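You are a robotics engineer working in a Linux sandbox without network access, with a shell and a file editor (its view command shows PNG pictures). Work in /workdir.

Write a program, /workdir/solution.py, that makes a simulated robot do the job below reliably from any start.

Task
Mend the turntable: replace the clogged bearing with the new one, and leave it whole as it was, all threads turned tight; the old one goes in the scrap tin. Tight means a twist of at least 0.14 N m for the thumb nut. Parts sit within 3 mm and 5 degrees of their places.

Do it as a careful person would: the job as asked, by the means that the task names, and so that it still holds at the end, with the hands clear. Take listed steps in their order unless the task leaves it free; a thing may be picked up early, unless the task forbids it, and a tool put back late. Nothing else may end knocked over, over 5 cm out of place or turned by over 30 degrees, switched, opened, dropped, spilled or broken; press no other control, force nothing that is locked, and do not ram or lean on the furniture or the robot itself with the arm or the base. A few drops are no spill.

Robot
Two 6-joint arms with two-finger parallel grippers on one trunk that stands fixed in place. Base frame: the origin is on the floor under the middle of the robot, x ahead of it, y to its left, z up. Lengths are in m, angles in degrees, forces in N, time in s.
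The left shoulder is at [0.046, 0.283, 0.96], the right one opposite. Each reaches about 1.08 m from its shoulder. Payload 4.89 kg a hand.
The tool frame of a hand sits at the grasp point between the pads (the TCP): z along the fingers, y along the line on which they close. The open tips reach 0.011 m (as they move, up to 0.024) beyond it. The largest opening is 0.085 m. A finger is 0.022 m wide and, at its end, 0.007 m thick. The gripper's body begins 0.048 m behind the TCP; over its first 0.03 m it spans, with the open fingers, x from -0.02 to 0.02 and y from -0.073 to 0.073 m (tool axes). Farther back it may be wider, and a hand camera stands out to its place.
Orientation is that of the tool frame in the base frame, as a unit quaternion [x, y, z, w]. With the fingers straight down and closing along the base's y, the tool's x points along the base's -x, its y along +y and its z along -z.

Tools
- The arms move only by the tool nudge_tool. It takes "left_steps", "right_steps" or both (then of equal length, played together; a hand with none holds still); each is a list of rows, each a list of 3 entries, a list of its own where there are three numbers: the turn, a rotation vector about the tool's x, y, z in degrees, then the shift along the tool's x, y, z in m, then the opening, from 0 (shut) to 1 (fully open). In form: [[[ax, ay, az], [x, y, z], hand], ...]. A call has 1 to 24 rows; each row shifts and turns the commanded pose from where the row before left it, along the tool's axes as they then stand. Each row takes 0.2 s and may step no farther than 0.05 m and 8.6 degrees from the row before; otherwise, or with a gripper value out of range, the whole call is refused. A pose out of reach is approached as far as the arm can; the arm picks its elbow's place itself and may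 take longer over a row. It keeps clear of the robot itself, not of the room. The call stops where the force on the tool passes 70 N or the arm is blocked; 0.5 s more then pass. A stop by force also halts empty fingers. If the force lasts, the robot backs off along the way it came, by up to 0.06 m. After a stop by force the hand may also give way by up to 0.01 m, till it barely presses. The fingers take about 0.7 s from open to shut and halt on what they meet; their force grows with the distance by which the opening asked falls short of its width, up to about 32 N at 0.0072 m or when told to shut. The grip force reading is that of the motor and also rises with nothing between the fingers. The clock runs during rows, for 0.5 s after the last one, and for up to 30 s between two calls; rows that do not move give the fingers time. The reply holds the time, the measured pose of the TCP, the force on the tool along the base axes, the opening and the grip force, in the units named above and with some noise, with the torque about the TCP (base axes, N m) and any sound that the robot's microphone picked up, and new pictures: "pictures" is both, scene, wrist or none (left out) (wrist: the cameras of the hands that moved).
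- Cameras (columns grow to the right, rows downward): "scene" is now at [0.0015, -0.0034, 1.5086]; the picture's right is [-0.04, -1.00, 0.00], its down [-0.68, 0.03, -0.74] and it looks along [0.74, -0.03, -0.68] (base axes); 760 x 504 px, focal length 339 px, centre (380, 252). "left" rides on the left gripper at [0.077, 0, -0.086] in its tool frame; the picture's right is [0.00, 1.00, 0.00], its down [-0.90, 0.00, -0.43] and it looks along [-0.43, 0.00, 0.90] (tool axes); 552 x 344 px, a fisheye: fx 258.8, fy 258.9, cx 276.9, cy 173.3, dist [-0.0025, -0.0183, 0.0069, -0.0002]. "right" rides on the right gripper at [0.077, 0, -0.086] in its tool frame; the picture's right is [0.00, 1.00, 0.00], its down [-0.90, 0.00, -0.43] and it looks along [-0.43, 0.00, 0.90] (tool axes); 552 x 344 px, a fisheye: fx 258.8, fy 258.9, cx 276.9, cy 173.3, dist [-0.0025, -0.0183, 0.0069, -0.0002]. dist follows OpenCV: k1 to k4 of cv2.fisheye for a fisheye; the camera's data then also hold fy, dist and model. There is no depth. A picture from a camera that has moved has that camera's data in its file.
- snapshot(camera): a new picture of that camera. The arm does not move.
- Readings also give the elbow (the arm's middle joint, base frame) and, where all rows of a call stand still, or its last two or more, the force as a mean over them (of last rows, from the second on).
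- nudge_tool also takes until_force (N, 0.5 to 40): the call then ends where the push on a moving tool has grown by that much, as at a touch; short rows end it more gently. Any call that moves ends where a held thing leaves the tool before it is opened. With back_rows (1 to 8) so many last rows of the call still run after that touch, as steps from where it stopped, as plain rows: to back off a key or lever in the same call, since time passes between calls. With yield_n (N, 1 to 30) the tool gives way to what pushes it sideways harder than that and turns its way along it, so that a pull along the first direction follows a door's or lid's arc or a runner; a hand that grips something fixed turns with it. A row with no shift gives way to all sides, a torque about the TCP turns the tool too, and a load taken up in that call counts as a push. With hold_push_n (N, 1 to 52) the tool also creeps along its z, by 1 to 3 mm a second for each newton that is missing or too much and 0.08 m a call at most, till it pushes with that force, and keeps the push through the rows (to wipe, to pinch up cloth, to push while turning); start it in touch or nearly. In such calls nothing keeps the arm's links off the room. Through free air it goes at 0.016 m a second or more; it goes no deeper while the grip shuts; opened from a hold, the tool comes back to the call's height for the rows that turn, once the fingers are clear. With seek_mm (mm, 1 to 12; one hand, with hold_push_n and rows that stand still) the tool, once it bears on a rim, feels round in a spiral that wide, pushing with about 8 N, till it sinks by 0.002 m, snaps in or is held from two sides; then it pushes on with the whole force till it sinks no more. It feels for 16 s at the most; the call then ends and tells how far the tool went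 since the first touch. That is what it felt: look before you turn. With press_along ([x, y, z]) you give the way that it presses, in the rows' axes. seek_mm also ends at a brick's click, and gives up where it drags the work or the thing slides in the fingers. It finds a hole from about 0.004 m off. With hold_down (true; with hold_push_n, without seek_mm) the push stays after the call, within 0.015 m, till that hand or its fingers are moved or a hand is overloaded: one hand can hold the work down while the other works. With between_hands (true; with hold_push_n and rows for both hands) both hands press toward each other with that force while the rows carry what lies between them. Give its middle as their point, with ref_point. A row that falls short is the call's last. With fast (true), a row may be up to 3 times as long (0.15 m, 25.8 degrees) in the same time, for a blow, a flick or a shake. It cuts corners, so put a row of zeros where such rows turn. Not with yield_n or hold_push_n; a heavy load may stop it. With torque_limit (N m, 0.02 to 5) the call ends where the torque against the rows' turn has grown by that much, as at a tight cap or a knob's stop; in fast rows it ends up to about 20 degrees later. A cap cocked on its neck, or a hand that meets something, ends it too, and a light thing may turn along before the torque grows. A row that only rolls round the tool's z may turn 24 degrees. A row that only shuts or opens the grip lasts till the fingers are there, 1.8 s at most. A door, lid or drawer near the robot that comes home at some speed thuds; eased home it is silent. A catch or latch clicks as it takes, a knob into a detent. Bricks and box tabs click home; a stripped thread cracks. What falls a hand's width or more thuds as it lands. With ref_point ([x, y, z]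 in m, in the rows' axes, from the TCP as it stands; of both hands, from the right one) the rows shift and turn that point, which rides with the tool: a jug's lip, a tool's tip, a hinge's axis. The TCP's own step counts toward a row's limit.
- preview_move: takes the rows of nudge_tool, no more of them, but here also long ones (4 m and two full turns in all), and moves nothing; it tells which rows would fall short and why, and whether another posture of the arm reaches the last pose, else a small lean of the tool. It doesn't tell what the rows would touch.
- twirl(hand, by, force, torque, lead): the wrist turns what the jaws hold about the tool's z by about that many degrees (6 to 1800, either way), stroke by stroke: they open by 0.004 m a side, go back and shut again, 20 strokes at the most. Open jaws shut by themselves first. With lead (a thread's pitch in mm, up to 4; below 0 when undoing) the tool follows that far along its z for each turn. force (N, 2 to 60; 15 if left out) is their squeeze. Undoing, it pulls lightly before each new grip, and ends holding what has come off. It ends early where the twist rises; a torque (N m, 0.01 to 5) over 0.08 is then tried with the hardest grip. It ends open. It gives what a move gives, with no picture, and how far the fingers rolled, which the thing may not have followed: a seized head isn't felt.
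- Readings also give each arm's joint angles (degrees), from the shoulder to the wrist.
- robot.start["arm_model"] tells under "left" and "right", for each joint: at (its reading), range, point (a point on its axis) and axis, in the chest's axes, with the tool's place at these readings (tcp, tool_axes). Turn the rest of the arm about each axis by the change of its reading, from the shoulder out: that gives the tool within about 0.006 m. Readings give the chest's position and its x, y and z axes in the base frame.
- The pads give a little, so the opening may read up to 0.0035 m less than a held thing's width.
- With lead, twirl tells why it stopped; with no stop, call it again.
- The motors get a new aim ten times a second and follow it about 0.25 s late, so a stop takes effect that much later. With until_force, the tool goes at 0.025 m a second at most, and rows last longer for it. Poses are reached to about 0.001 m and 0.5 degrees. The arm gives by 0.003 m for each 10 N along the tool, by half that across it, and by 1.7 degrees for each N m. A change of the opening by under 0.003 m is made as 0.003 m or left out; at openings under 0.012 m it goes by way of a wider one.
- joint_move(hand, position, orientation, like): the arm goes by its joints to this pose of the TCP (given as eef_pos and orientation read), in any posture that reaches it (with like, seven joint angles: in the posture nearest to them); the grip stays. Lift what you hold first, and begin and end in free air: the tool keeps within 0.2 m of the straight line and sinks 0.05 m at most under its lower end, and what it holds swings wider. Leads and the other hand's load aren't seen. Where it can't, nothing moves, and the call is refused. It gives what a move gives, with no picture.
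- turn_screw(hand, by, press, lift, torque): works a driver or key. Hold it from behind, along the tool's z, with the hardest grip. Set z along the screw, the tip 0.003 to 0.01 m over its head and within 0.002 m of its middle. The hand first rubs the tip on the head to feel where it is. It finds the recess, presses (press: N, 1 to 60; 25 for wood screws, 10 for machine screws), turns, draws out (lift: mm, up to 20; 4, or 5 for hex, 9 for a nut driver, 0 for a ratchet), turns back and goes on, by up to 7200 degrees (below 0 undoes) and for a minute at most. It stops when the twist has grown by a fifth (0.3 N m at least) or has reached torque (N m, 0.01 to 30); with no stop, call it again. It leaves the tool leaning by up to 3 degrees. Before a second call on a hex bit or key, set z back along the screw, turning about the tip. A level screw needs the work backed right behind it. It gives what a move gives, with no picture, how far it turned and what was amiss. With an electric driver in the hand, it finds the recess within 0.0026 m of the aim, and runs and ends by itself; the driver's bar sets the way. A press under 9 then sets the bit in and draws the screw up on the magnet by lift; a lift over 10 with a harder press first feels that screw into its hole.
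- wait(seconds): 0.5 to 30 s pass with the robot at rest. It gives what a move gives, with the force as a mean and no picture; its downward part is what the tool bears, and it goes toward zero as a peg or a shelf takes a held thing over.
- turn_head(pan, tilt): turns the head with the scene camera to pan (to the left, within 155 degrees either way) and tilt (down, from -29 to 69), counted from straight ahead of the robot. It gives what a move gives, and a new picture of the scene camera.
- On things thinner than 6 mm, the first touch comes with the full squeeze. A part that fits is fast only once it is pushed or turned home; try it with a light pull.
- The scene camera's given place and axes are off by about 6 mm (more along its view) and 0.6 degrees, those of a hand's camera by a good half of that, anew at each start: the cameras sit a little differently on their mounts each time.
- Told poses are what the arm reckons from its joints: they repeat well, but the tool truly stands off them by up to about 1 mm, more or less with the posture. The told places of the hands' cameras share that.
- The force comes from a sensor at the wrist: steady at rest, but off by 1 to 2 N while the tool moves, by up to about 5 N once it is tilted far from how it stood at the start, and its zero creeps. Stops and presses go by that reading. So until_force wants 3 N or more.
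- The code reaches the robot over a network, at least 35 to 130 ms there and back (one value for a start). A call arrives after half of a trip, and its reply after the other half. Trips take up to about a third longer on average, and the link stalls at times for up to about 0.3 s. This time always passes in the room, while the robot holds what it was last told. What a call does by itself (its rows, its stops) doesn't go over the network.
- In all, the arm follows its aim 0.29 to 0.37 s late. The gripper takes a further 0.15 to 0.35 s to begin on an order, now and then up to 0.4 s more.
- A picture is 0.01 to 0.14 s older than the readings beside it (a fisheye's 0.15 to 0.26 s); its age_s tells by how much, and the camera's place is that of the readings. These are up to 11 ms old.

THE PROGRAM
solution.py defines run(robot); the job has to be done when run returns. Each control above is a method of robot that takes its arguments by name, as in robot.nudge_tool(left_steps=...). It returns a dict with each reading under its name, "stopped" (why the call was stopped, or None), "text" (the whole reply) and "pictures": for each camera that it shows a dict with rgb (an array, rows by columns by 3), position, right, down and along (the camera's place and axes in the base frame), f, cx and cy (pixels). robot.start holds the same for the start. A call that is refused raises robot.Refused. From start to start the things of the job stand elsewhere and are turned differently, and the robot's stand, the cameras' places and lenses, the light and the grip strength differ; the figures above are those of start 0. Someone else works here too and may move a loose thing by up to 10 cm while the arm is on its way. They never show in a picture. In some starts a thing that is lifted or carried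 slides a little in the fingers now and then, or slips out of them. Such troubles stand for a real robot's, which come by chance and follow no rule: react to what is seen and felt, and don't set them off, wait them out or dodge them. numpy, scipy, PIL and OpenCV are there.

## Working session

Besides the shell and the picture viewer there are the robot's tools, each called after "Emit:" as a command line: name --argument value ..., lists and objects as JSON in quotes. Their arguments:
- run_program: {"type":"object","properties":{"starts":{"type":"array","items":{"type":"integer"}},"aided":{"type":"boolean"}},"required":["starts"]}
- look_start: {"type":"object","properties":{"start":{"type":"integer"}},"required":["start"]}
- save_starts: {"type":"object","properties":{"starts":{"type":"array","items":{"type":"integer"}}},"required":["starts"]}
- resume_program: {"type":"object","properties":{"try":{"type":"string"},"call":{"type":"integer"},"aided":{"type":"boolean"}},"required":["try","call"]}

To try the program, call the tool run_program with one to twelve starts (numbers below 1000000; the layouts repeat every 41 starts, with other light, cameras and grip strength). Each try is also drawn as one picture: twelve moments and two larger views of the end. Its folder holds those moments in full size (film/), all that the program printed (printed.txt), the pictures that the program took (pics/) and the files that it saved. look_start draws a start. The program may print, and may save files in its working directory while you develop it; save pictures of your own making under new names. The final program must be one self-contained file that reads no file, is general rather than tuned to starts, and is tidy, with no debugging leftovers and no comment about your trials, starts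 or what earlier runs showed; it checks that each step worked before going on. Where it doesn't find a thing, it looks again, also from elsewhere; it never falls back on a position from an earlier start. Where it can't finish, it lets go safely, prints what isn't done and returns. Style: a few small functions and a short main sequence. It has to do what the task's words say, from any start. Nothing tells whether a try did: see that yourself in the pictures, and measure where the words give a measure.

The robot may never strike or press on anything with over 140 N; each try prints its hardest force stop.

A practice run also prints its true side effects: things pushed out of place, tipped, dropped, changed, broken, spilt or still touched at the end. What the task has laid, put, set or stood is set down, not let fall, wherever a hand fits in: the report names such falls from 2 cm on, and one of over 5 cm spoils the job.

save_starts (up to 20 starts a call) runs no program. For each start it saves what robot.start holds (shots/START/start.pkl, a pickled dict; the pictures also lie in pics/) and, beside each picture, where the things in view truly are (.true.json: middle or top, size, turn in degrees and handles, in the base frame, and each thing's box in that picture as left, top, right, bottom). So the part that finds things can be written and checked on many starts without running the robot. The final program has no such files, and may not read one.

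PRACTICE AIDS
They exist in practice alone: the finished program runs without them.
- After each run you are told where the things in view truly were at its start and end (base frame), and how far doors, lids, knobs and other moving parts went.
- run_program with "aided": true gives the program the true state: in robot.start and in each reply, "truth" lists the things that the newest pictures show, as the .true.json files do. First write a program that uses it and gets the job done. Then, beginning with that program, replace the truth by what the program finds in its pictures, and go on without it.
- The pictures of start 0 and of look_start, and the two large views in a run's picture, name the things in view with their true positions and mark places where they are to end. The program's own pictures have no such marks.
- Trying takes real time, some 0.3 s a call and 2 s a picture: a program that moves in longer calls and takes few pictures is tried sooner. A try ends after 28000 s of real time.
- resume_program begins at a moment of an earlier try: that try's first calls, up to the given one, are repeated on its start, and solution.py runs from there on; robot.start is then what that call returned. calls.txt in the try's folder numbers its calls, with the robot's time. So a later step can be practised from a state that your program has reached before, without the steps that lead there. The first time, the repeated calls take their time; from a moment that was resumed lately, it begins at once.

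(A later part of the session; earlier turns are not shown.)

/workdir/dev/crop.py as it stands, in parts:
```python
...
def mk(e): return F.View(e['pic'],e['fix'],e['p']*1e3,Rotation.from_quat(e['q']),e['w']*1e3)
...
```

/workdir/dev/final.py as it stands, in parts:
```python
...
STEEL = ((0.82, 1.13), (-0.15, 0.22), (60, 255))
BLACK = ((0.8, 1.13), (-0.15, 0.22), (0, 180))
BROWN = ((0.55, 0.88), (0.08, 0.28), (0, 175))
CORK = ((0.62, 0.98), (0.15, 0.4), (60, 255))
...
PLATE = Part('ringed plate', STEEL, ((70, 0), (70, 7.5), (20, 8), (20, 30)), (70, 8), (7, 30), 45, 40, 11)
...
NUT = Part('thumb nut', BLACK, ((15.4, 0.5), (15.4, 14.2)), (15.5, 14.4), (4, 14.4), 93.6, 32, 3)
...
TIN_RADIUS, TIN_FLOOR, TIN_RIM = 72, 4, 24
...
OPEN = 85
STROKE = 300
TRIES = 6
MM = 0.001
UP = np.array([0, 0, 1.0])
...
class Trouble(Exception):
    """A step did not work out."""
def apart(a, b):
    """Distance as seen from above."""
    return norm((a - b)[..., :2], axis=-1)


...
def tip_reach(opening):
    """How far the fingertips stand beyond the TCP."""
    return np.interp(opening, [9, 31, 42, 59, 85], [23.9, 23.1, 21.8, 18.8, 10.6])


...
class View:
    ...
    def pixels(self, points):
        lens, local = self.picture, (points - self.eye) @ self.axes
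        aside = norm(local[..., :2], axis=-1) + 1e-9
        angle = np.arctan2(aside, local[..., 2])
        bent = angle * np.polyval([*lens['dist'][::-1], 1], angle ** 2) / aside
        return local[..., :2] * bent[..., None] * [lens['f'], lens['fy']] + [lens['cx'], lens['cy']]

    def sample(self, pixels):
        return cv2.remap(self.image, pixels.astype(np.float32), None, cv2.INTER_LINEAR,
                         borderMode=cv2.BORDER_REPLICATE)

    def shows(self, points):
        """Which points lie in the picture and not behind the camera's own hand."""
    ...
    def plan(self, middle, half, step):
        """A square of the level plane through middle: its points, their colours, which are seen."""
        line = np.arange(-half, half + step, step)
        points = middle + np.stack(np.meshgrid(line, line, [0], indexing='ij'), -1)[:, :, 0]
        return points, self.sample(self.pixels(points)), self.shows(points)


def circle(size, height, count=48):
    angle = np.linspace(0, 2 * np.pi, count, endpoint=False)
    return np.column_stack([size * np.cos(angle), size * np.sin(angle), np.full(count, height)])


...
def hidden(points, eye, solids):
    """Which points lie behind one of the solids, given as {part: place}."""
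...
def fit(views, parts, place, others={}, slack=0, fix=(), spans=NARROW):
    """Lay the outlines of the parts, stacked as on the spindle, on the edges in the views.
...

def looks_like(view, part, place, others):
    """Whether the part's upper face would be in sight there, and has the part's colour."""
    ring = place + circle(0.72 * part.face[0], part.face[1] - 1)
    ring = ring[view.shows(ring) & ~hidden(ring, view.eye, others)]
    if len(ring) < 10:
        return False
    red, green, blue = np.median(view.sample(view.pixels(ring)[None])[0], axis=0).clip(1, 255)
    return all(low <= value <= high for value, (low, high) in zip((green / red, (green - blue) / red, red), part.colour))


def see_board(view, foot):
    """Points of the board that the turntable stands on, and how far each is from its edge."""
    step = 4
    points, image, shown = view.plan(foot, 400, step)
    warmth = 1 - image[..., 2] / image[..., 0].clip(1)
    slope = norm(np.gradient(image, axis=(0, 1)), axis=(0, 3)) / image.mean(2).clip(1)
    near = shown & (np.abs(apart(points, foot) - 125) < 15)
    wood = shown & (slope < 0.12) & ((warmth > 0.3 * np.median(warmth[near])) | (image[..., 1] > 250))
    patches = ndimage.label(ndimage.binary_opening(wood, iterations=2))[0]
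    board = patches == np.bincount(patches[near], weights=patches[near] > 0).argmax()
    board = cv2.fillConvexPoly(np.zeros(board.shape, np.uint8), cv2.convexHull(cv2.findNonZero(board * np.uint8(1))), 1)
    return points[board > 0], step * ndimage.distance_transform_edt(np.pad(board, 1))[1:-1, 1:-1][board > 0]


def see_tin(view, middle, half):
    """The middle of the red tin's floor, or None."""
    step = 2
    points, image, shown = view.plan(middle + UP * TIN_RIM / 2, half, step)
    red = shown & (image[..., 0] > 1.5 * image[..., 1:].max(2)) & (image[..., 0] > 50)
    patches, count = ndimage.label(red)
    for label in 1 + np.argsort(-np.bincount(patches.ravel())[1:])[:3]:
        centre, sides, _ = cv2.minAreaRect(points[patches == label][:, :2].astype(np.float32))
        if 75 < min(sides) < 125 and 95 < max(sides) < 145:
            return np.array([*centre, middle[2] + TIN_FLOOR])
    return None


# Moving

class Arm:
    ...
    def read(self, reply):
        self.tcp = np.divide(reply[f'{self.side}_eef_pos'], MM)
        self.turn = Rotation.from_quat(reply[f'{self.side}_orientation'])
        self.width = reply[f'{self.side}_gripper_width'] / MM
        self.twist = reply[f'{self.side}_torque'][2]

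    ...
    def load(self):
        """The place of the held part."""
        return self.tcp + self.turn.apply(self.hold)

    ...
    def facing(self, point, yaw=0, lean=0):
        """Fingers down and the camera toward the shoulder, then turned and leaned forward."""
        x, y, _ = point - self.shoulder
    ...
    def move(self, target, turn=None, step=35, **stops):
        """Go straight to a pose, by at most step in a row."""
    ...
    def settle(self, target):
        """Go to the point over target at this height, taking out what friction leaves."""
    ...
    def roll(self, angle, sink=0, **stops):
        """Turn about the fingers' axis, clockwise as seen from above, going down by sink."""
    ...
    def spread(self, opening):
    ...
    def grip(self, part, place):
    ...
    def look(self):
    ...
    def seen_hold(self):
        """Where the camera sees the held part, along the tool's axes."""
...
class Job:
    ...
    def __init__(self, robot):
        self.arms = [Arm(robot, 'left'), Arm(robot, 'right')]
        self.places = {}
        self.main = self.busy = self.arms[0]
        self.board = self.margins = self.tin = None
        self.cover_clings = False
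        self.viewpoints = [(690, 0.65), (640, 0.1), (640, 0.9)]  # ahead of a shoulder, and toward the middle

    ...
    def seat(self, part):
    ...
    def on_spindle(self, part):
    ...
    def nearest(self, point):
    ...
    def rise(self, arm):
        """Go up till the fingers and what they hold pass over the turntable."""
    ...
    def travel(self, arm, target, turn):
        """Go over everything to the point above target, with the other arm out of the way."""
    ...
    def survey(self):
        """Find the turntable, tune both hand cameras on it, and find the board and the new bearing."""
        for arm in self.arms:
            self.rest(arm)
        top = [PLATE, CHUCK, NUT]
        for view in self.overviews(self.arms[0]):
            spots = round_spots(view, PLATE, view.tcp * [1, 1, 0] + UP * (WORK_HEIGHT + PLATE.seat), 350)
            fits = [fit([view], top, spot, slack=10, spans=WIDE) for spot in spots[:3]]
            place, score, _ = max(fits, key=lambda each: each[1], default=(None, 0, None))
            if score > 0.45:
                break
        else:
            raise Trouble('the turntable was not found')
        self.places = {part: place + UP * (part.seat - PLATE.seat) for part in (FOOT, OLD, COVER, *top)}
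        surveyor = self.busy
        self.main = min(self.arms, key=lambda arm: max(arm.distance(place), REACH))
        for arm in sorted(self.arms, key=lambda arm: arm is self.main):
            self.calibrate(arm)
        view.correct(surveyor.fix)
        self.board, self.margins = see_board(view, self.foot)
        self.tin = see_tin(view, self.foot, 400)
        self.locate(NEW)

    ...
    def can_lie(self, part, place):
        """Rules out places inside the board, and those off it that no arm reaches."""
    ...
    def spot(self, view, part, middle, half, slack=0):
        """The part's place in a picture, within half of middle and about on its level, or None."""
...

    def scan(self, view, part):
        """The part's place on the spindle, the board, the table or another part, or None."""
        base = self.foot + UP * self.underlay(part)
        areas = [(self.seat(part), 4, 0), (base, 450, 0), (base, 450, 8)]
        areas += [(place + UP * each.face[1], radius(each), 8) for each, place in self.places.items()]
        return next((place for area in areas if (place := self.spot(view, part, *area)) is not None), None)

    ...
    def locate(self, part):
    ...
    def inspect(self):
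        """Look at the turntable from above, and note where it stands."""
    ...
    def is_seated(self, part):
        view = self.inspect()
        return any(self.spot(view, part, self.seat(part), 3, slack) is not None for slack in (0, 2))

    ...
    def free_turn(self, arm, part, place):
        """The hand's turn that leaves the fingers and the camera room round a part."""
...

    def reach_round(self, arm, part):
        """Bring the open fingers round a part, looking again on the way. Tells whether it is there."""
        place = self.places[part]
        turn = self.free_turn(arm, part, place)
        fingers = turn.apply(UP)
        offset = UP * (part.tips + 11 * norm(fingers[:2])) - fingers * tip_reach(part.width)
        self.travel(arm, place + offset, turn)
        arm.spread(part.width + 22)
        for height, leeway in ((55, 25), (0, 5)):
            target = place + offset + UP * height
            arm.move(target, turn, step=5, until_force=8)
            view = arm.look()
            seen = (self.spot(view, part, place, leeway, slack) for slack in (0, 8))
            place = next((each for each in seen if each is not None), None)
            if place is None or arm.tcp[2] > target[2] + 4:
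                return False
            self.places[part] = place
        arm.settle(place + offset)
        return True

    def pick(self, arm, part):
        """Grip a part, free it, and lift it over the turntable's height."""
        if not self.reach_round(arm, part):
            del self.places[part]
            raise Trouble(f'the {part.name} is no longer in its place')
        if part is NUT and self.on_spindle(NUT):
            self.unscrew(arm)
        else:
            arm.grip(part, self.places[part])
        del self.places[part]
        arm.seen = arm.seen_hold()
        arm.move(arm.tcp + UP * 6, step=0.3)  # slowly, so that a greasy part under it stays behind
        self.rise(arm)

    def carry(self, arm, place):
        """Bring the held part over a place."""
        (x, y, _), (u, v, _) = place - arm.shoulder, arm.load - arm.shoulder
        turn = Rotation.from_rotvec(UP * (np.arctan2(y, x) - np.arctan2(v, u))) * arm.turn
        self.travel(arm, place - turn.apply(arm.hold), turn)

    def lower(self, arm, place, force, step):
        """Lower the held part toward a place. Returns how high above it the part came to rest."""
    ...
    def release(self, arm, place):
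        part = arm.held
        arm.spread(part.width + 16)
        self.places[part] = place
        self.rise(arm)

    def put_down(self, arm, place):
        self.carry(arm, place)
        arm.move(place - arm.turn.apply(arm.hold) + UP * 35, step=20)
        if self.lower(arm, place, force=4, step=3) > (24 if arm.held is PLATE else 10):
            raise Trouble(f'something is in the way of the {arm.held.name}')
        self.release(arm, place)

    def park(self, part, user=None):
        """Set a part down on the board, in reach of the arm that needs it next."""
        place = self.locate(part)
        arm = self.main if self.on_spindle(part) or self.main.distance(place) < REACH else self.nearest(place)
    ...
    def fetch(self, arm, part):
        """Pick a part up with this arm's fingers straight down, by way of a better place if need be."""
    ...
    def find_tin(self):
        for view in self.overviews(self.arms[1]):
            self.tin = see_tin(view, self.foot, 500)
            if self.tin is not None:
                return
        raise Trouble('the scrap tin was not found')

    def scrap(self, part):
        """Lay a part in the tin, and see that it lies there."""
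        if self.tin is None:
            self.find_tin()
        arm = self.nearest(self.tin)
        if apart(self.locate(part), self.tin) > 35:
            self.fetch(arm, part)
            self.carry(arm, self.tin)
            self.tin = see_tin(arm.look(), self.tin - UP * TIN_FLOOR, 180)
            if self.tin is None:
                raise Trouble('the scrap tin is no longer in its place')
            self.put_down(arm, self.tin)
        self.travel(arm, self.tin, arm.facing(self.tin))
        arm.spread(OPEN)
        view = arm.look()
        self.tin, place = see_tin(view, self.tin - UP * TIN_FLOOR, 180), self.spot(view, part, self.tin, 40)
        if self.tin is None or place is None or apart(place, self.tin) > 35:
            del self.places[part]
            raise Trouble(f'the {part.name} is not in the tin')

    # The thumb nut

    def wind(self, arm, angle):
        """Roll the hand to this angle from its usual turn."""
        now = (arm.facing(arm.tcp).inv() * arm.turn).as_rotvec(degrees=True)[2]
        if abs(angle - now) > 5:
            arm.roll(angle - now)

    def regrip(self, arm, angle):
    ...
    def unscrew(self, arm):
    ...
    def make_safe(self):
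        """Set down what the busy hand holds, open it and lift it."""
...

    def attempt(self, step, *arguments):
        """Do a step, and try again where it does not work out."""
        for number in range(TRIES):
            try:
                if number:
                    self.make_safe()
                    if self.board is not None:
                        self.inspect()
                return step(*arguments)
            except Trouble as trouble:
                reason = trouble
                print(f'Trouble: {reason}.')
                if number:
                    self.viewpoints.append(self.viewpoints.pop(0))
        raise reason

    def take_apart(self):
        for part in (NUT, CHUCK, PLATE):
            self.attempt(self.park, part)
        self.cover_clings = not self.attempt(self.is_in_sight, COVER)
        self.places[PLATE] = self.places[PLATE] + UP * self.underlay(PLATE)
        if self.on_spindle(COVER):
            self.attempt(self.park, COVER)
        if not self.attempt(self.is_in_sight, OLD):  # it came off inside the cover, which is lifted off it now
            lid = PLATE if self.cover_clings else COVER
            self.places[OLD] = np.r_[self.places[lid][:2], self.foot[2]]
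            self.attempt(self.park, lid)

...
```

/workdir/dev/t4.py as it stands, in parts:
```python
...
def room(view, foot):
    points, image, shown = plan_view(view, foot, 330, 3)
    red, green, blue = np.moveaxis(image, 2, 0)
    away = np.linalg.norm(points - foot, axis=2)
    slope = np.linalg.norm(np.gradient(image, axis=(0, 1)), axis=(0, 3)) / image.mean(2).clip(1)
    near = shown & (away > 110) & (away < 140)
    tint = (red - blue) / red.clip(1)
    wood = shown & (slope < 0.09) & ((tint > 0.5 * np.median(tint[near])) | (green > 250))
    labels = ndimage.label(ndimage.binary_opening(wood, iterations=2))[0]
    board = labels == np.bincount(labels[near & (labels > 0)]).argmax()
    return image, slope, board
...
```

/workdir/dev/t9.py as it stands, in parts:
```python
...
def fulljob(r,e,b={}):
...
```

View /tmp/a.png

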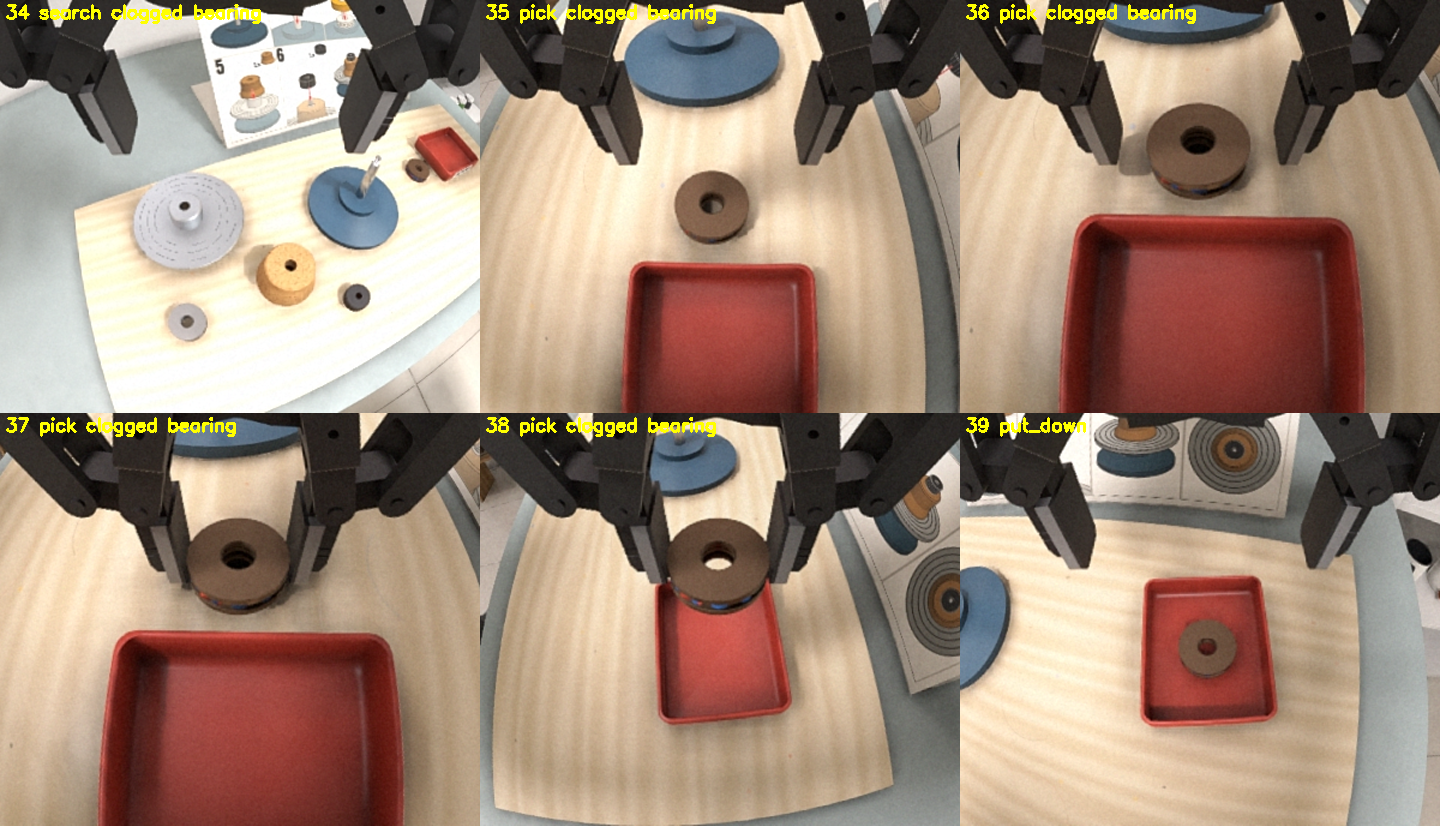

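```bash
cd /workdir; python3 - <<'E'
s=open('dev/final.py').read()
def rep(a,b,n=1):
    global s
    assert s.count(a)==n,(a,s.count(a)); s=s.replace(a,b)
a=s.index('def see_tin'); b=s.index('# Moving')
s=s[:a]+'''def see_tin(view, middle, half):
    """The middle of the red tin's floor and the heading of its long side, or two Nones."""
    points, image, shown = view.plan(middle + UP * TIN_RIM / 2, half, step=2)
    red = shown & (image[..., 0] > 1.5 * image[..., 1:].max(2)) & (image[..., 0] > 50)
    patches = ndimage.label(red)[0]
    for label in 1 + np.argsort(-np.bincount(patches.ravel())[1:])[:3]:
        centre, sides, angle = cv2.minAreaRect(points[patches == label][:, :2].astype(np.float32))
        if 75 < min(sides) < 125 and 95 < max(sides) < 145:
            return np.array([*centre, middle[2] + TIN_FLOOR]), angle + 90 * np.argmax(sides)
    return None, None


'''+s[b:]
rep("self.tin = see_tin(view, self.foot, 400)","self.tin = see_tin(view, self.foot, 400)[0]")
rep("self.tin = see_tin(view, self.foot, 500)","self.tin = see_tin(view, self.foot, 500)[0]")
a=s.index('    def scrap(self'); b=s.index('    # The thumb nut')
s=s[:a]+'''    def check_tin(self, view):
        """Note the tin's place as seen from close by. Returns the heading of its long side."""
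        self.tin, heading = see_tin(view, self.tin - UP * TIN_FLOOR, 180)
        if self.tin is None:
            raise Trouble('the scrap tin is no longer in its place')
        return heading

    def scrap(self, part):
        """Lay a part in the tin, and see that it lies there."""
        if self.tin is None:
            self.find_tin()
        arm = self.nearest(self.tin)
        if apart(self.locate(part), self.tin) > 35:
            self.fetch(arm, part)
            self.carry(arm, self.tin)
            heading, (x, y, _) = self.check_tin(arm.look()), arm.turn.apply([0, 1, 0])
            arm.roll((np.degrees(np.arctan2(y, x)) - heading + 90) % 180 - 90)  # the fingers need the long side
            self.put_down(arm, self.tin)
        self.travel(arm, self.tin, arm.facing(self.tin))
        arm.spread(OPEN)
        view = arm.look()
        self.check_tin(view)
        if self.spot(view, part, self.tin, 35) is None:
            del self.places[part]
            raise Trouble(f'the {part.name} is not in the tin')

'''+s[b:]
rep("arm.spread(part.width + 16)\n        self.places[part] = place","arm.spread(part.width + 11)\n        self.places[part] = place")
a=s.index('    def reach_round(self'); b=s.index('    def carry(self')
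s=s[:a]+'''    def reach_round(self, arm, part):
        """Bring the open fingers round a part, looking again on the way. Tells whether it lies flat."""
        place, flat = self.places[part], True
        turn = self.free_turn(arm, part, place)
        fingers = turn.apply(UP)
        offset = UP * (part.tips + 11 * norm(fingers[:2])) - fingers * tip_reach(part.width)
        self.travel(arm, place + offset, turn)
        arm.spread(part.width + 22)
        for height, leeway in ((55, 25), (0, 5)):
            target = place + offset + UP * height
            arm.move(target, turn, step=5, until_force=8)
            seen, short = self.spot_close(arm.look(), part, place, leeway), arm.tcp[2] - target[2]
            flat &= seen is not None and short < 4
            if not flat and (self.failures < 2 or short > 12):  # one that is found again and again lies tilted
                del self.places[part]
                raise Trouble(f'the {part.name} is not as it was')
            self.places[part] = place = place if seen is None else seen
        arm.settle(place + offset)
        return flat

    def pick(self, arm, part):
        """Grip a part, free it, and lift it over the turntable's height."""
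        flat = self.reach_round(arm, part)
        if part is NUT and self.on_spindle(NUT):
            self.unscrew(arm)
        else:
            arm.grip(part, self.places[part])
        del self.places[part]
        if not flat:
            raise Trouble(f'the {part.name} has to be laid flat first')
        arm.seen = arm.seen_hold()
        arm.move(arm.tcp + UP * 6, step=0.3)  # slowly, so that a greasy part under it stays behind
        self.rise(arm)

'''+s[b:]
rep('''    def scan(self, view, part):''','''    def spot_close(self, view, part, middle, half, slack=8):
        """The same for a close view, which also shows a part that lies higher or lower than thought."""
        place = self.spot(view, part, middle, half)
        return self.spot(view, part, middle, half, slack) if place is None else place

    def scan(self, view, part):''')
rep('''        view = self.inspect()
        return any(self.spot(view, part, self.seat(part), 3, slack) is not None for slack in (0, 2))''','''        view = self.inspect()
        return self.spot_close(view, part, self.seat(part), 3, slack=2) is not None''')
rep("        self.cover_clings = False\n        self.viewpoints","        self.cover_clings, self.failures = False, 0\n        self.viewpoints")
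a=s.index('    def attempt(self'); b=s.index('    def take_apart(self')
s=s[:a]+'''    def attempt(self, step, *arguments):
        """Do a step, and try again where it does not work out."""
        for self.failures in range(TRIES):
            try:
                if self.failures:
                    self.make_safe()
                    if self.board is not None:
                        self.inspect()
                return step(*arguments)
            except Trouble as trouble:
                reason = trouble
                print(f'Trouble: {reason}.')
                if self.failures:
                    self.viewpoints.append(self.viewpoints.pop(0))
        raise reason

'''+s[b:]
rep("TRIES = 6","TRIES = 7")
open('dev/final.py','w').write(s)
E
python3 - <<'E'
import sys; sys.path.insert(0,'/workdir/dev')
import os; os.chdir('/workdir')
from crop import *
for r,i in (('019_59',38),('019_59',39),('017_41',33),('017_41',32)):
    e=load(r)[i]; print(e['tag'],F.see_tin(mk(e),np.array([835,-260,750.]),180))
E
(cat dev/final.py dev/hook.py dev/inject.py; echo "SEED=1; COUNT=1; CHOICES=['nut off','nut off','chuck off','plate off','clogged off','new on','nut on','chuck on','plate on']") > solution.py
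```

```text
pick clogged bearing (array([ 836., -288.,  754.]), np.float64(90.0))
put_down  (array([ 840.71124268, -292.67147827,  754.        ]), np.float64(12.26477336883545))
pick clogged bearing (array([ 839., -239.,  754.]), np.float64(90.0))
pick clogged bearing (None, None)
```

Emit:
run_program --starts '[58,59,60]' --aided true

```text
start 58: the program ran to its end; ended at 797 s after 483 calls; force stops 0; side effects: chuck nut is still touched; picture: runs/020_start58/film.png
truly, at the start (base frame, m): new bearing middle [0.821, 0.379, 0.756], turned 83.0 degrees; ringed plate middle [0.865, 0.1, 0.81], turned -90.0 degrees; cork chuck middle [0.865, 0.1, 0.822], turned -90.0 degrees; thumb nut middle [0.865, 0.1, 0.851], turned -90.0 degrees; scrap tin top [0.885, -0.14, 0.754], turned -90.0 degrees; turntable foot middle [0.865, 0.1, 0.802], turned -90.0 degrees; repair ware board middle [0.845, 0.1, 0.745], turned -90.0 degrees; scrap tin middle [0.885, -0.14, 0.762], turned -90.0 degrees
truly, at the end (base frame, m): ringed plate middle [0.865, 0.1, 0.81], turned -91.0 degrees; cork chuck middle [0.866, 0.1, 0.822], turned -89.0 degrees; thumb nut middle [0.741, 0.141, 0.766], turned 1.0 degrees; clogged bearing middle [0.889, -0.139, 0.76], turned -131.0 degrees; scrap tin top [0.885, -0.14, 0.754], turned -90.0 degrees; repair ware board middle [0.845, 0.1, 0.745], turned -90.0 degrees; turntable foot middle [0.865, 0.1, 0.802], turned -90.0 degrees; scrap tin middle [0.885, -0.14, 0.762], turned -90.0 degrees; turntable leaflet middle [1.143, 0.071, 0.873], turned -85.0 degrees
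Trouble: the clogged bearing is not as it was.
Trouble: the thumb nut slipped out of the fingers.
Trouble: the thumb nut is not as it was.
Trouble: the thumb nut is not as it was.
Trouble: the thumb nut has to be laid flat first.
Trouble: something is in the way of the thumb nut.
Trouble: something is in the way of the thumb nut.
Trouble: something is in the way of the thumb nut.
Given up: something is in the way of the thumb nut. Not done: building the turntable up with the new bearing.
The hands could not be taken clear: something is in the way of the thumb nut.

start 59: the program ran to its end; ended at 748 s after 462 calls; force stops 0; side effects: none; picture: runs/020_start59/film.png
truly, at the start (base frame, m): new bearing middle [0.753, 0.206, 0.756], turned 63.0 degrees; ringed plate middle [0.815, -0.05, 0.81], turned -90.0 degrees; cork chuck middle [0.815, -0.05, 0.822], turned -90.0 degrees; thumb nut middle [0.815, -0.05, 0.851], turned -90.0 degrees; scrap tin top [0.835, -0.29, 0.754], turned -90.0 degrees; scrap tin middle [0.835, -0.29, 0.762], turned -90.0 degrees
truly, at the end (base frame, m): ringed plate middle [0.816, -0.051, 0.81], turned -90.0 degrees; cork chuck middle [0.816, -0.05, 0.822], turned -90.0 degrees; thumb nut middle [0.815, -0.05, 0.851], turned 69.0 degrees; clogged bearing middle [0.84, -0.289, 0.76], turned -116.0 degrees; scrap tin top [0.835, -0.29, 0.754], turned -90.0 degrees; scrap tin middle [0.835, -0.29, 0.762], turned -90.0 degrees
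Trouble: the thumb nut slipped out of the fingers.
The turntable is mended.

start 60: the program ran to its end; ended at 797 s after 531 calls; force stops 0; side effects: none; picture: runs/020_start60/film.png
truly, at the start (base frame, m): new bearing middle [0.873, 0.188, 0.756], turned -72.0 degrees; ringed plate middle [0.815, 0.05, 0.81], turned -90.0 degrees; cork chuck middle [0.815, 0.05, 0.822], turned -90.0 degrees; thumb nut middle [0.815, 0.05, 0.851], turned -90.0 degrees; scrap tin top [0.835, -0.19, 0.754], turned -90.0 degrees; scrap tin middle [0.835, -0.19, 0.762], turned -90.0 degrees; repair ware board middle [0.795, 0.05, 0.745], turned -90.0 degrees
truly, at the end (base frame, m): ringed plate middle [0.816, 0.05, 0.81], turned -90.0 degrees; cork chuck middle [0.646, 0.033, 0.769], turned -64.0 degrees; thumb nut middle [0.699, 0.11, 0.757], turned -1.0 degrees; clogged bearing middle [0.838, -0.188, 0.76], turned -122.0 degrees; scrap tin top [0.835, -0.19, 0.754], turned -90.0 degrees; scrap tin middle [0.835, -0.19, 0.762], turned -90.0 degrees
Trouble: the cork chuck slipped out of the fingers.
Trouble: the cork chuck is not as it was.
Trouble: the cork chuck is not as it was.
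Trouble: the cork chuck is not as it was.
Trouble: the cork chuck is not as it was.
Trouble: the cork chuck is not as it was.
Trouble: the cork chuck is not as it was.
Given up: the cork chuck is not as it was. Not done: building the turntable up with the new bearing.
```

```bash
cd /workdir; grep -B8 -A12 'clogged bearing is not as' runs/020_start58/out.txt | cut -c1-170; for s in 58 60; do echo == $s; grep -A52 INJECT runs/020_start$s/out.txt | grep -v 'inspect\|foot\|make_safe\|mount' | cut -c1-170; done
```

```text
 368.0     grip [-0.5  0.  26.9] w 41.4
 369.0     hold 33 [-0.5  0.  26.9] seen [-0.3 -0.1 26. ] err [ 0.5 -0.4  0.5] 0
 376.5    put_down left [ 717.4 -155.9  750.5]
 384.9     lowered -0.1 off [0.3 0.3]
 389.1   pick right clogged bearing
 403.8    spot 34 clogged bearing 25 [ 717.4 -155.2  750.5] err [ 0.4 -0.2  0.5] 0
 408.2    spot 35 clogged bearing 5 None true [ 717. -155.  750.] 0
 408.2    spot 35 clogged bearing 5 None true [ 717. -155.  750.] 0
 408.2    TROUBLE the clogged bearing is not as it was
 408.2  make_safe
 410.9   inspect
 418.5  foot [865.5 100.3 750.5] err [0.5 0.3 0.5] None
 418.5  scrap clogged bearing
 418.5   search clogged bearing
 423.2    spot 37 clogged bearing 4 None true [ 717. -155.  750.] 0
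 423.2    spot 37 clogged bearing 450 [ 719.4 -155.3  750.5] err [ 2.4 -0.3  0.5] 0
 423.2   pick right clogged bearing
 436.3    spot 38 clogged bearing 25 [ 717.6 -155.2  750.5] err [ 0.6 -0.2  0.5] 0
 440.6    spot 39 clogged bearing 5 [ 717.7 -155.2  750.5] err [ 0.7 -0.2  0.5] 0
 446.6    grip [ 0.1 -0.  28.2] w 41.0
 447.6    hold 40 [ 0.1 -0.  28.2] seen [-0.4  0.2 28.3] err [-0.3 -0.1  0.5] 0
== 58
 688.1   INJECT nut on [803.5 119.7 893.1]
 689.7   TROUBLE the thumb nut slipped out of the fingers
 693.9   search thumb nut
 698.9    spot 68 thumb nut 4 None true [792. 122. 749.] 26
 698.9    spot 68 thumb nut 450 [791.5 121.5 750.5] err [-0.5 -0.5  1.5] 26
 698.9   pick left thumb nut
 708.1    spot 69 thumb nut 25 None true [792. 122. 749.] 26
 708.1    spot 69 thumb nut 25 None true [792. 122. 749.] 26
 708.1    TROUBLE the thumb nut is not as it was
 712.7   search thumb nut
 718.5    spot 71 thumb nut 4 None true [792. 122. 749.] 26
 718.5    spot 71 thumb nut 450 [795.7 118.4 750.5] err [ 3.7 -3.6  1.5] 26
 718.5   pick left thumb nut
 728.9    spot 72 thumb nut 25 [794.  120.4 750.5] err [ 2.  -1.6  1.5] 26
 731.8    spot 73 thumb nut 5 [794.5 120.2 750.5] err [ 2.5 -1.8  1.5] 26
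 731.8    TROUBLE the thumb nut is not as it was
 736.5   search thumb nut
 741.5    spot 75 thumb nut 4 None true [792. 122. 749.] 26
 741.5    spot 75 thumb nut 450 [792.  124.5 750.5] err [0.  2.5 1.5] 26
 741.5   pick left thumb nut
 750.9    spot 76 thumb nut 25 None true [792. 122. 749.] 26
 750.9    spot 76 thumb nut 25 [786.7 123.8 762. ] err [-5.3  1.8 13. ] 26
 754.9    spot 77 thumb nut 5 None true [792. 122. 749.] 26
 754.9    spot 77 thumb nut 5 None true [792. 122. 749.] 26
 760.2    grip [ 0.3 -0.  25.7] w 31.2
 760.2    TROUBLE the thumb nut has to be laid flat first
 760.2   put_down left [741.4 140.1 750.5]
 769.7    lowered 16.0 off [-0.4 -0.7]
 769.7    TROUBLE something is in the way of the thumb nut
 769.7   put_down left [741.4 140.1 750.5]
 779.0    lowered 16.1 off [ 0.2 -0.3]
 779.0    TROUBLE something is in the way of the thumb nut
 779.0   put_down left [741.4 140.1 750.5]
 788.1    lowered 16.0 off [ 0.  -0.3]
 788.1    TROUBLE something is in the way of the thumb nut
 788.1   put_down left [741.4 140.1 750.5]
 797.2    lowered 16.0 off [0.  0.4]
== 60
 521.9   INJECT chuck on [759.5  40.2 903.9]
 523.8   TROUBLE the cork chuck slipped out of the fingers
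 527.4   search cork chuck
 531.8    spot 55 cork chuck 4 None true [646.  33. 750.] 180
 531.8    spot 55 cork chuck 450 None true [646.  33. 750.] 180
 531.8    spot 55 cork chuck 450 None true [646.  33. 750.] 180
 531.8    spot 55 cork chuck 66 None true [646.  33. 750.] 180
 531.8    spot 55 cork chuck 15.4 None true [646.  33. 750.] 180
 531.8    spot 55 cork chuck 21 None true [646.  33. 750.] 180
 531.8    spot 55 cork chuck 20.9 None true [646.  33. 750.] 180
 531.8    spot 55 cork chuck 26 None true [646.  33. 750.] 180
 531.8    spot 55 cork chuck 70 None true [646.  33. 750.] 180
 536.8    spot 56 cork chuck 4 None true [646.  33. 750.] 180
 536.8    spot 56 cork chuck 450 None true [646.  33. 750.] 180
 536.8    spot 56 cork chuck 450 None true [646.  33. 750.] 180
 536.8    spot 56 cork chuck 66 None true [646.  33. 750.] 180
 536.8    spot 56 cork chuck 15.4 None true [646.  33. 750.] 180
 536.8    spot 56 cork chuck 21 None true [646.  33. 750.] 180
 536.8    spot 56 cork chuck 20.9 None true [646.  33. 750.] 180
 536.8    spot 56 cork chuck 26 None true [646.  33. 750.] 180
 536.8    spot 56 cork chuck 70 None true [646.  33. 750.] 180
 542.3    spot 57 cork chuck 4 None true [646.  33. 750.] 180
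 542.3    spot 57 cork chuck 450 None true [646.  33. 750.] 180
 542.3    spot 57 cork chuck 450 None true [646.  33. 750.] 180
 542.3    spot 57 cork chuck 66 None true [646.  33. 750.] 180
 542.3    spot 57 cork chuck 15.4 None true [646.  33. 750.] 180
 542.3    spot 57 cork chuck 21 None true [646.  33. 750.] 180
 542.3    spot 57 cork chuck 20.9 None true [646.  33. 750.] 180
 542.3    spot 57 cork chuck 26 None true [646.  33. 750.] 180
 542.3    spot 57 cork chuck 70 None true [646.  33. 750.] 180
 551.3    spot 58 cork chuck 4 None true [646.  33. 750.] 180
 551.3    spot 58 cork chuck 450 None true [646.  33. 750.] 180
 551.3    spot 58 cork chuck 450 None true [646.  33. 750.] 180
 551.3    spot 58 cork chuck 66 None true [646.  33. 750.] 180
 551.3    spot 58 cork chuck 15.4 None true [646.  33. 750.] 180
 551.3    spot 58 cork chuck 21 None true [646.  33. 750.] 180
 551.3    spot 58 cork chuck 20.9 None true [646.  33. 750.] 180
 551.3    spot 58 cork chuck 26 None true [646.  33. 750.] 180
 551.3    spot 58 cork chuck 70 None true [646.  33. 750.] 180
 556.3    spot 59 cork chuck 4 None true [646.  33. 750.] 180
 556.3    spot 59 cork chuck 450 [651.4  42.2 749.9] err [ 5.4  9.2 -0.1] 180
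 556.3   pick left cork chuck
 567.9    spot 60 cork chuck 25 None true [646.  33. 750.] 180
 567.9    spot 60 cork chuck 25 None true [646.  33. 750.] 180
 567.9    TROUBLE the cork chuck is not as it was
```

```bash
cd /workdir; cat > /tmp/x.py <<'E'
import sys; sys.path.insert(0,'dev'); from t9 import *
for r,i,p in [('020_58',35,F.OLD),('020_58',39,F.OLD),('020_58',34,F.OLD)]:
    e=load(r)[i]; j=fulljob(r,e); v=mk(e); t=tp(e,p); j.places.pop(p,None)
    ring=t+F.circle(0.72*p.face[0],p.face[1]-1); ok=v.shows(ring)&~F.hidden(ring,v.eye,j.places); c=np.median(v.sample(v.pixels(ring[ok])[None])[0],axis=0)
    print(r,i,p.name,t,'at truth',F.fit([v],[p],t,j.places)[:2],F.looks_like(v,p,t,j.places),ok.sum(),c,c[1]/c[0],(c[1]-c[2])/c[0], j.can_lie(p,t))
E
python3 /tmp/x.py; python3 dev/logm.py runs/020_start58 3 1.2 34 35 39
```

```text
020_58 35 clogged bearing [ 717. -155.  750.] at truth (array([ 717.95, -155.03,  750.  ]), np.float64(0.9809523809523809)) False 48 [177.15 146.22 122.45] 0.82541883 0.13420084 True
020_58 39 clogged bearing [ 717. -155.  750.] at truth (array([ 718.01, -155.05,  750.  ]), np.float64(1.0)) True 48 [155.28 127.61 107.13] 0.82181436 0.13187182 True
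020_58 34 clogged bearing [ 717. -155.  750.] at truth (array([ 717.6 , -155.12,  750.  ]), np.float64(1.0)) True 48 [160.31 130.47 107.9 ] 0.8138182 0.14075041 True
```

View /tmp/a.png

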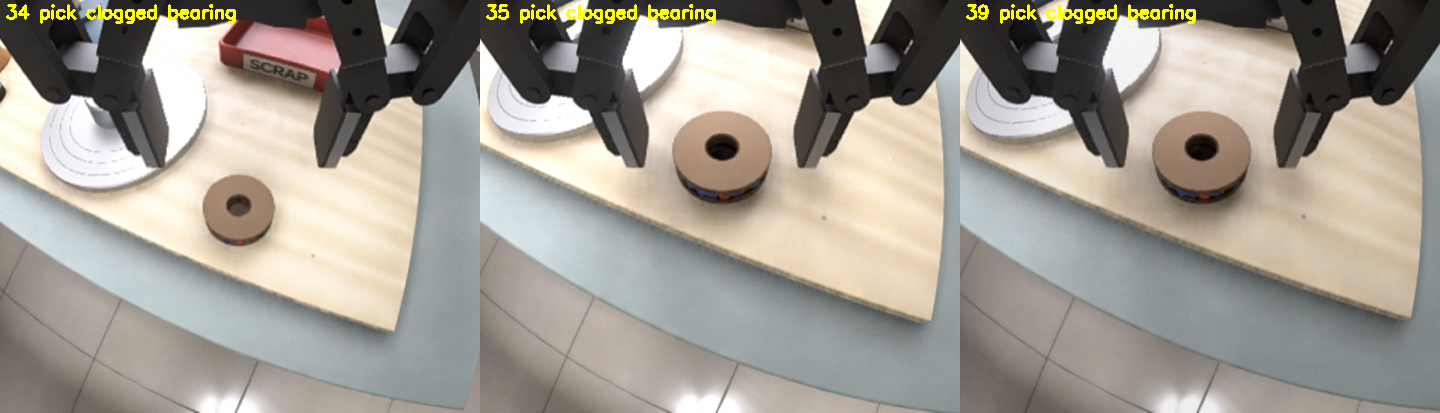

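```bash
cd /workdir; cp dev/final.py /tmp/old_final.py; python3 - <<'E'
s=open('dev/final.py').read()
def rep(a,b,n=1):
    global s
    assert s.count(a)==n,(a,s.count(a)); s=s.replace(a,b)
rep("BLACK = ((0.8, 1.13), (-0.15, 0.22), (0, 180))","BLACK = ((0.8, 1.13), (-0.15, 0.22), (0, 190))")
rep("BROWN = ((0.55, 0.88), (0.08, 0.28), (0, 175))","BROWN = ((0.55, 0.89), (0.07, 0.28), (0, 205))")
a=s.index('def looks_like'); b=s.index('def see_board')
s=s[:a]+'''def looks_like(view, part, place, others):
    """Whether the part's upper face would be in sight there. From afar, its colour has to be right too."""
    ring = place + circle(0.72 * part.face[0], part.face[1] - 1)
    ring = ring[view.shows(ring) & ~hidden(ring, view.eye, others)]
    if len(ring) < 10 or norm(place - view.tcp) < 150:
        return len(ring) >= 10
    red, green, blue = np.median(view.sample(view.pixels(ring)[None])[0], axis=0).clip(1, 255)
    return all(low <= value <= high for value, (low, high) in zip((green / red, (green - blue) / red, red), part.colour))


'''+s[b:]
rep('''    red = shown & (image[..., 0] > 1.5 * image[..., 1:].max(2)) & (image[..., 0] > 50)
    patches = ndimage.label(red)[0]
''','''    red, green, blue = np.moveaxis(image, 2, 0)
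    patches = ndimage.label(shown & (red > 50) & (0.84 * red - green > 1.5 * np.abs(green - blue)))[0]
''')
rep('''    def put_down(self, arm, place):
        self.carry(arm, place)
        arm.move(place - arm.turn.apply(arm.hold) + UP * 35, step=20)
        if self.lower(arm, place, force=4, step=3) > (24 if arm.held is PLATE else 10):
            raise Trouble(f'something is in the way of the {arm.held.name}')
        self.release(arm, place)
''','''    def put_down(self, arm, place):
        part = arm.held
        self.carry(arm, place)
        arm.move(place - arm.turn.apply(arm.hold) + UP * 40, step=20)
        height = self.lower(arm, place, force=4, step=3)
        self.release(arm, place)
        if height > (24 if part is PLATE else 10):
            del self.places[part]
            raise Trouble(f'the {part.name} came to rest too high')
''')
open('dev/final.py','w').write(s)
E
cat > /tmp/x.py <<'E'
import sys,glob; sys.path.insert(0,'dev'); sys.path.insert(0,'/tmp'); from bench import *; import old_final as O, crop
n=0; res=[]
for d in sorted(glob.glob('runs/01[45679]_*')+glob.glob('runs/020_*')):
    r=d.split('/')[1].replace('start','')
    try: L=load(r)
    except Exception: continue
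    for i,e in enumerate(L):
        t=e['truth'].get('scrap tin')
        if t is None: continue
        t=np.array(t['centre'])*1e3; v=mk(e); near=F.apart(t,v.tcp)<30
        if not(near or v.tcp[2]>1000): continue
        mid=np.r_[t[:2],750] if near else np.array([815,50,750.])
        a,b=[M.see_tin(v,mid,180 if near else 500) for M in (O,F)]
        res.append([near]+[np.nan if x[0] is None else F.apart(x[0],t) for x in (a,b)]+[np.nan if x[0] is None else abs((x[1])%180-90) for x in (a,b)])
        if near and not(res[-1][2]<8): print(r,i,a,b,t)
    crop._c.clear()
res=np.array(res,float)
for near in (1,0):
    x=res[res[:,0]==near]; print(near,len(x),'miss',np.isnan(x[:,1:3]).sum(0),'err',np.nanpercentile(x[:,1:],[50,95,100],axis=0))
E
python3 /tmp/x.py
```

```text
Traceback (most recent call last):
  File "/tmp/x.py", line 10, in <module>
    t=np.array(t['centre'])*1e3; v=mk(e); near=F.apart(t,v.tcp)<30
               ~^^^^^^^^^^
KeyError: 'centre'
```

```bash
cd /workdir; sed -i "s/if t is None: continue/if t is None or 'centre' not in t: continue/" /tmp/x.py; python3 /tmp/x.py
```

```text
1 76 miss [0 0] err [[ 3.16  3.16  0.    0.  ]
 [ 4.47  4.47  0.    0.  ]
 [ 5.39  5.39 77.74 77.8 ]]
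0 305 miss [80 74] err [[ 4.24  4.47  0.    0.  ]
 [ 8.96  8.98  2.2   2.46]
 [19.2  19.49 90.   12.99]]
```

```bash
cd /workdir; cat dev/final.py dev/hook.py > solution.py
```

```text
(no output)
```

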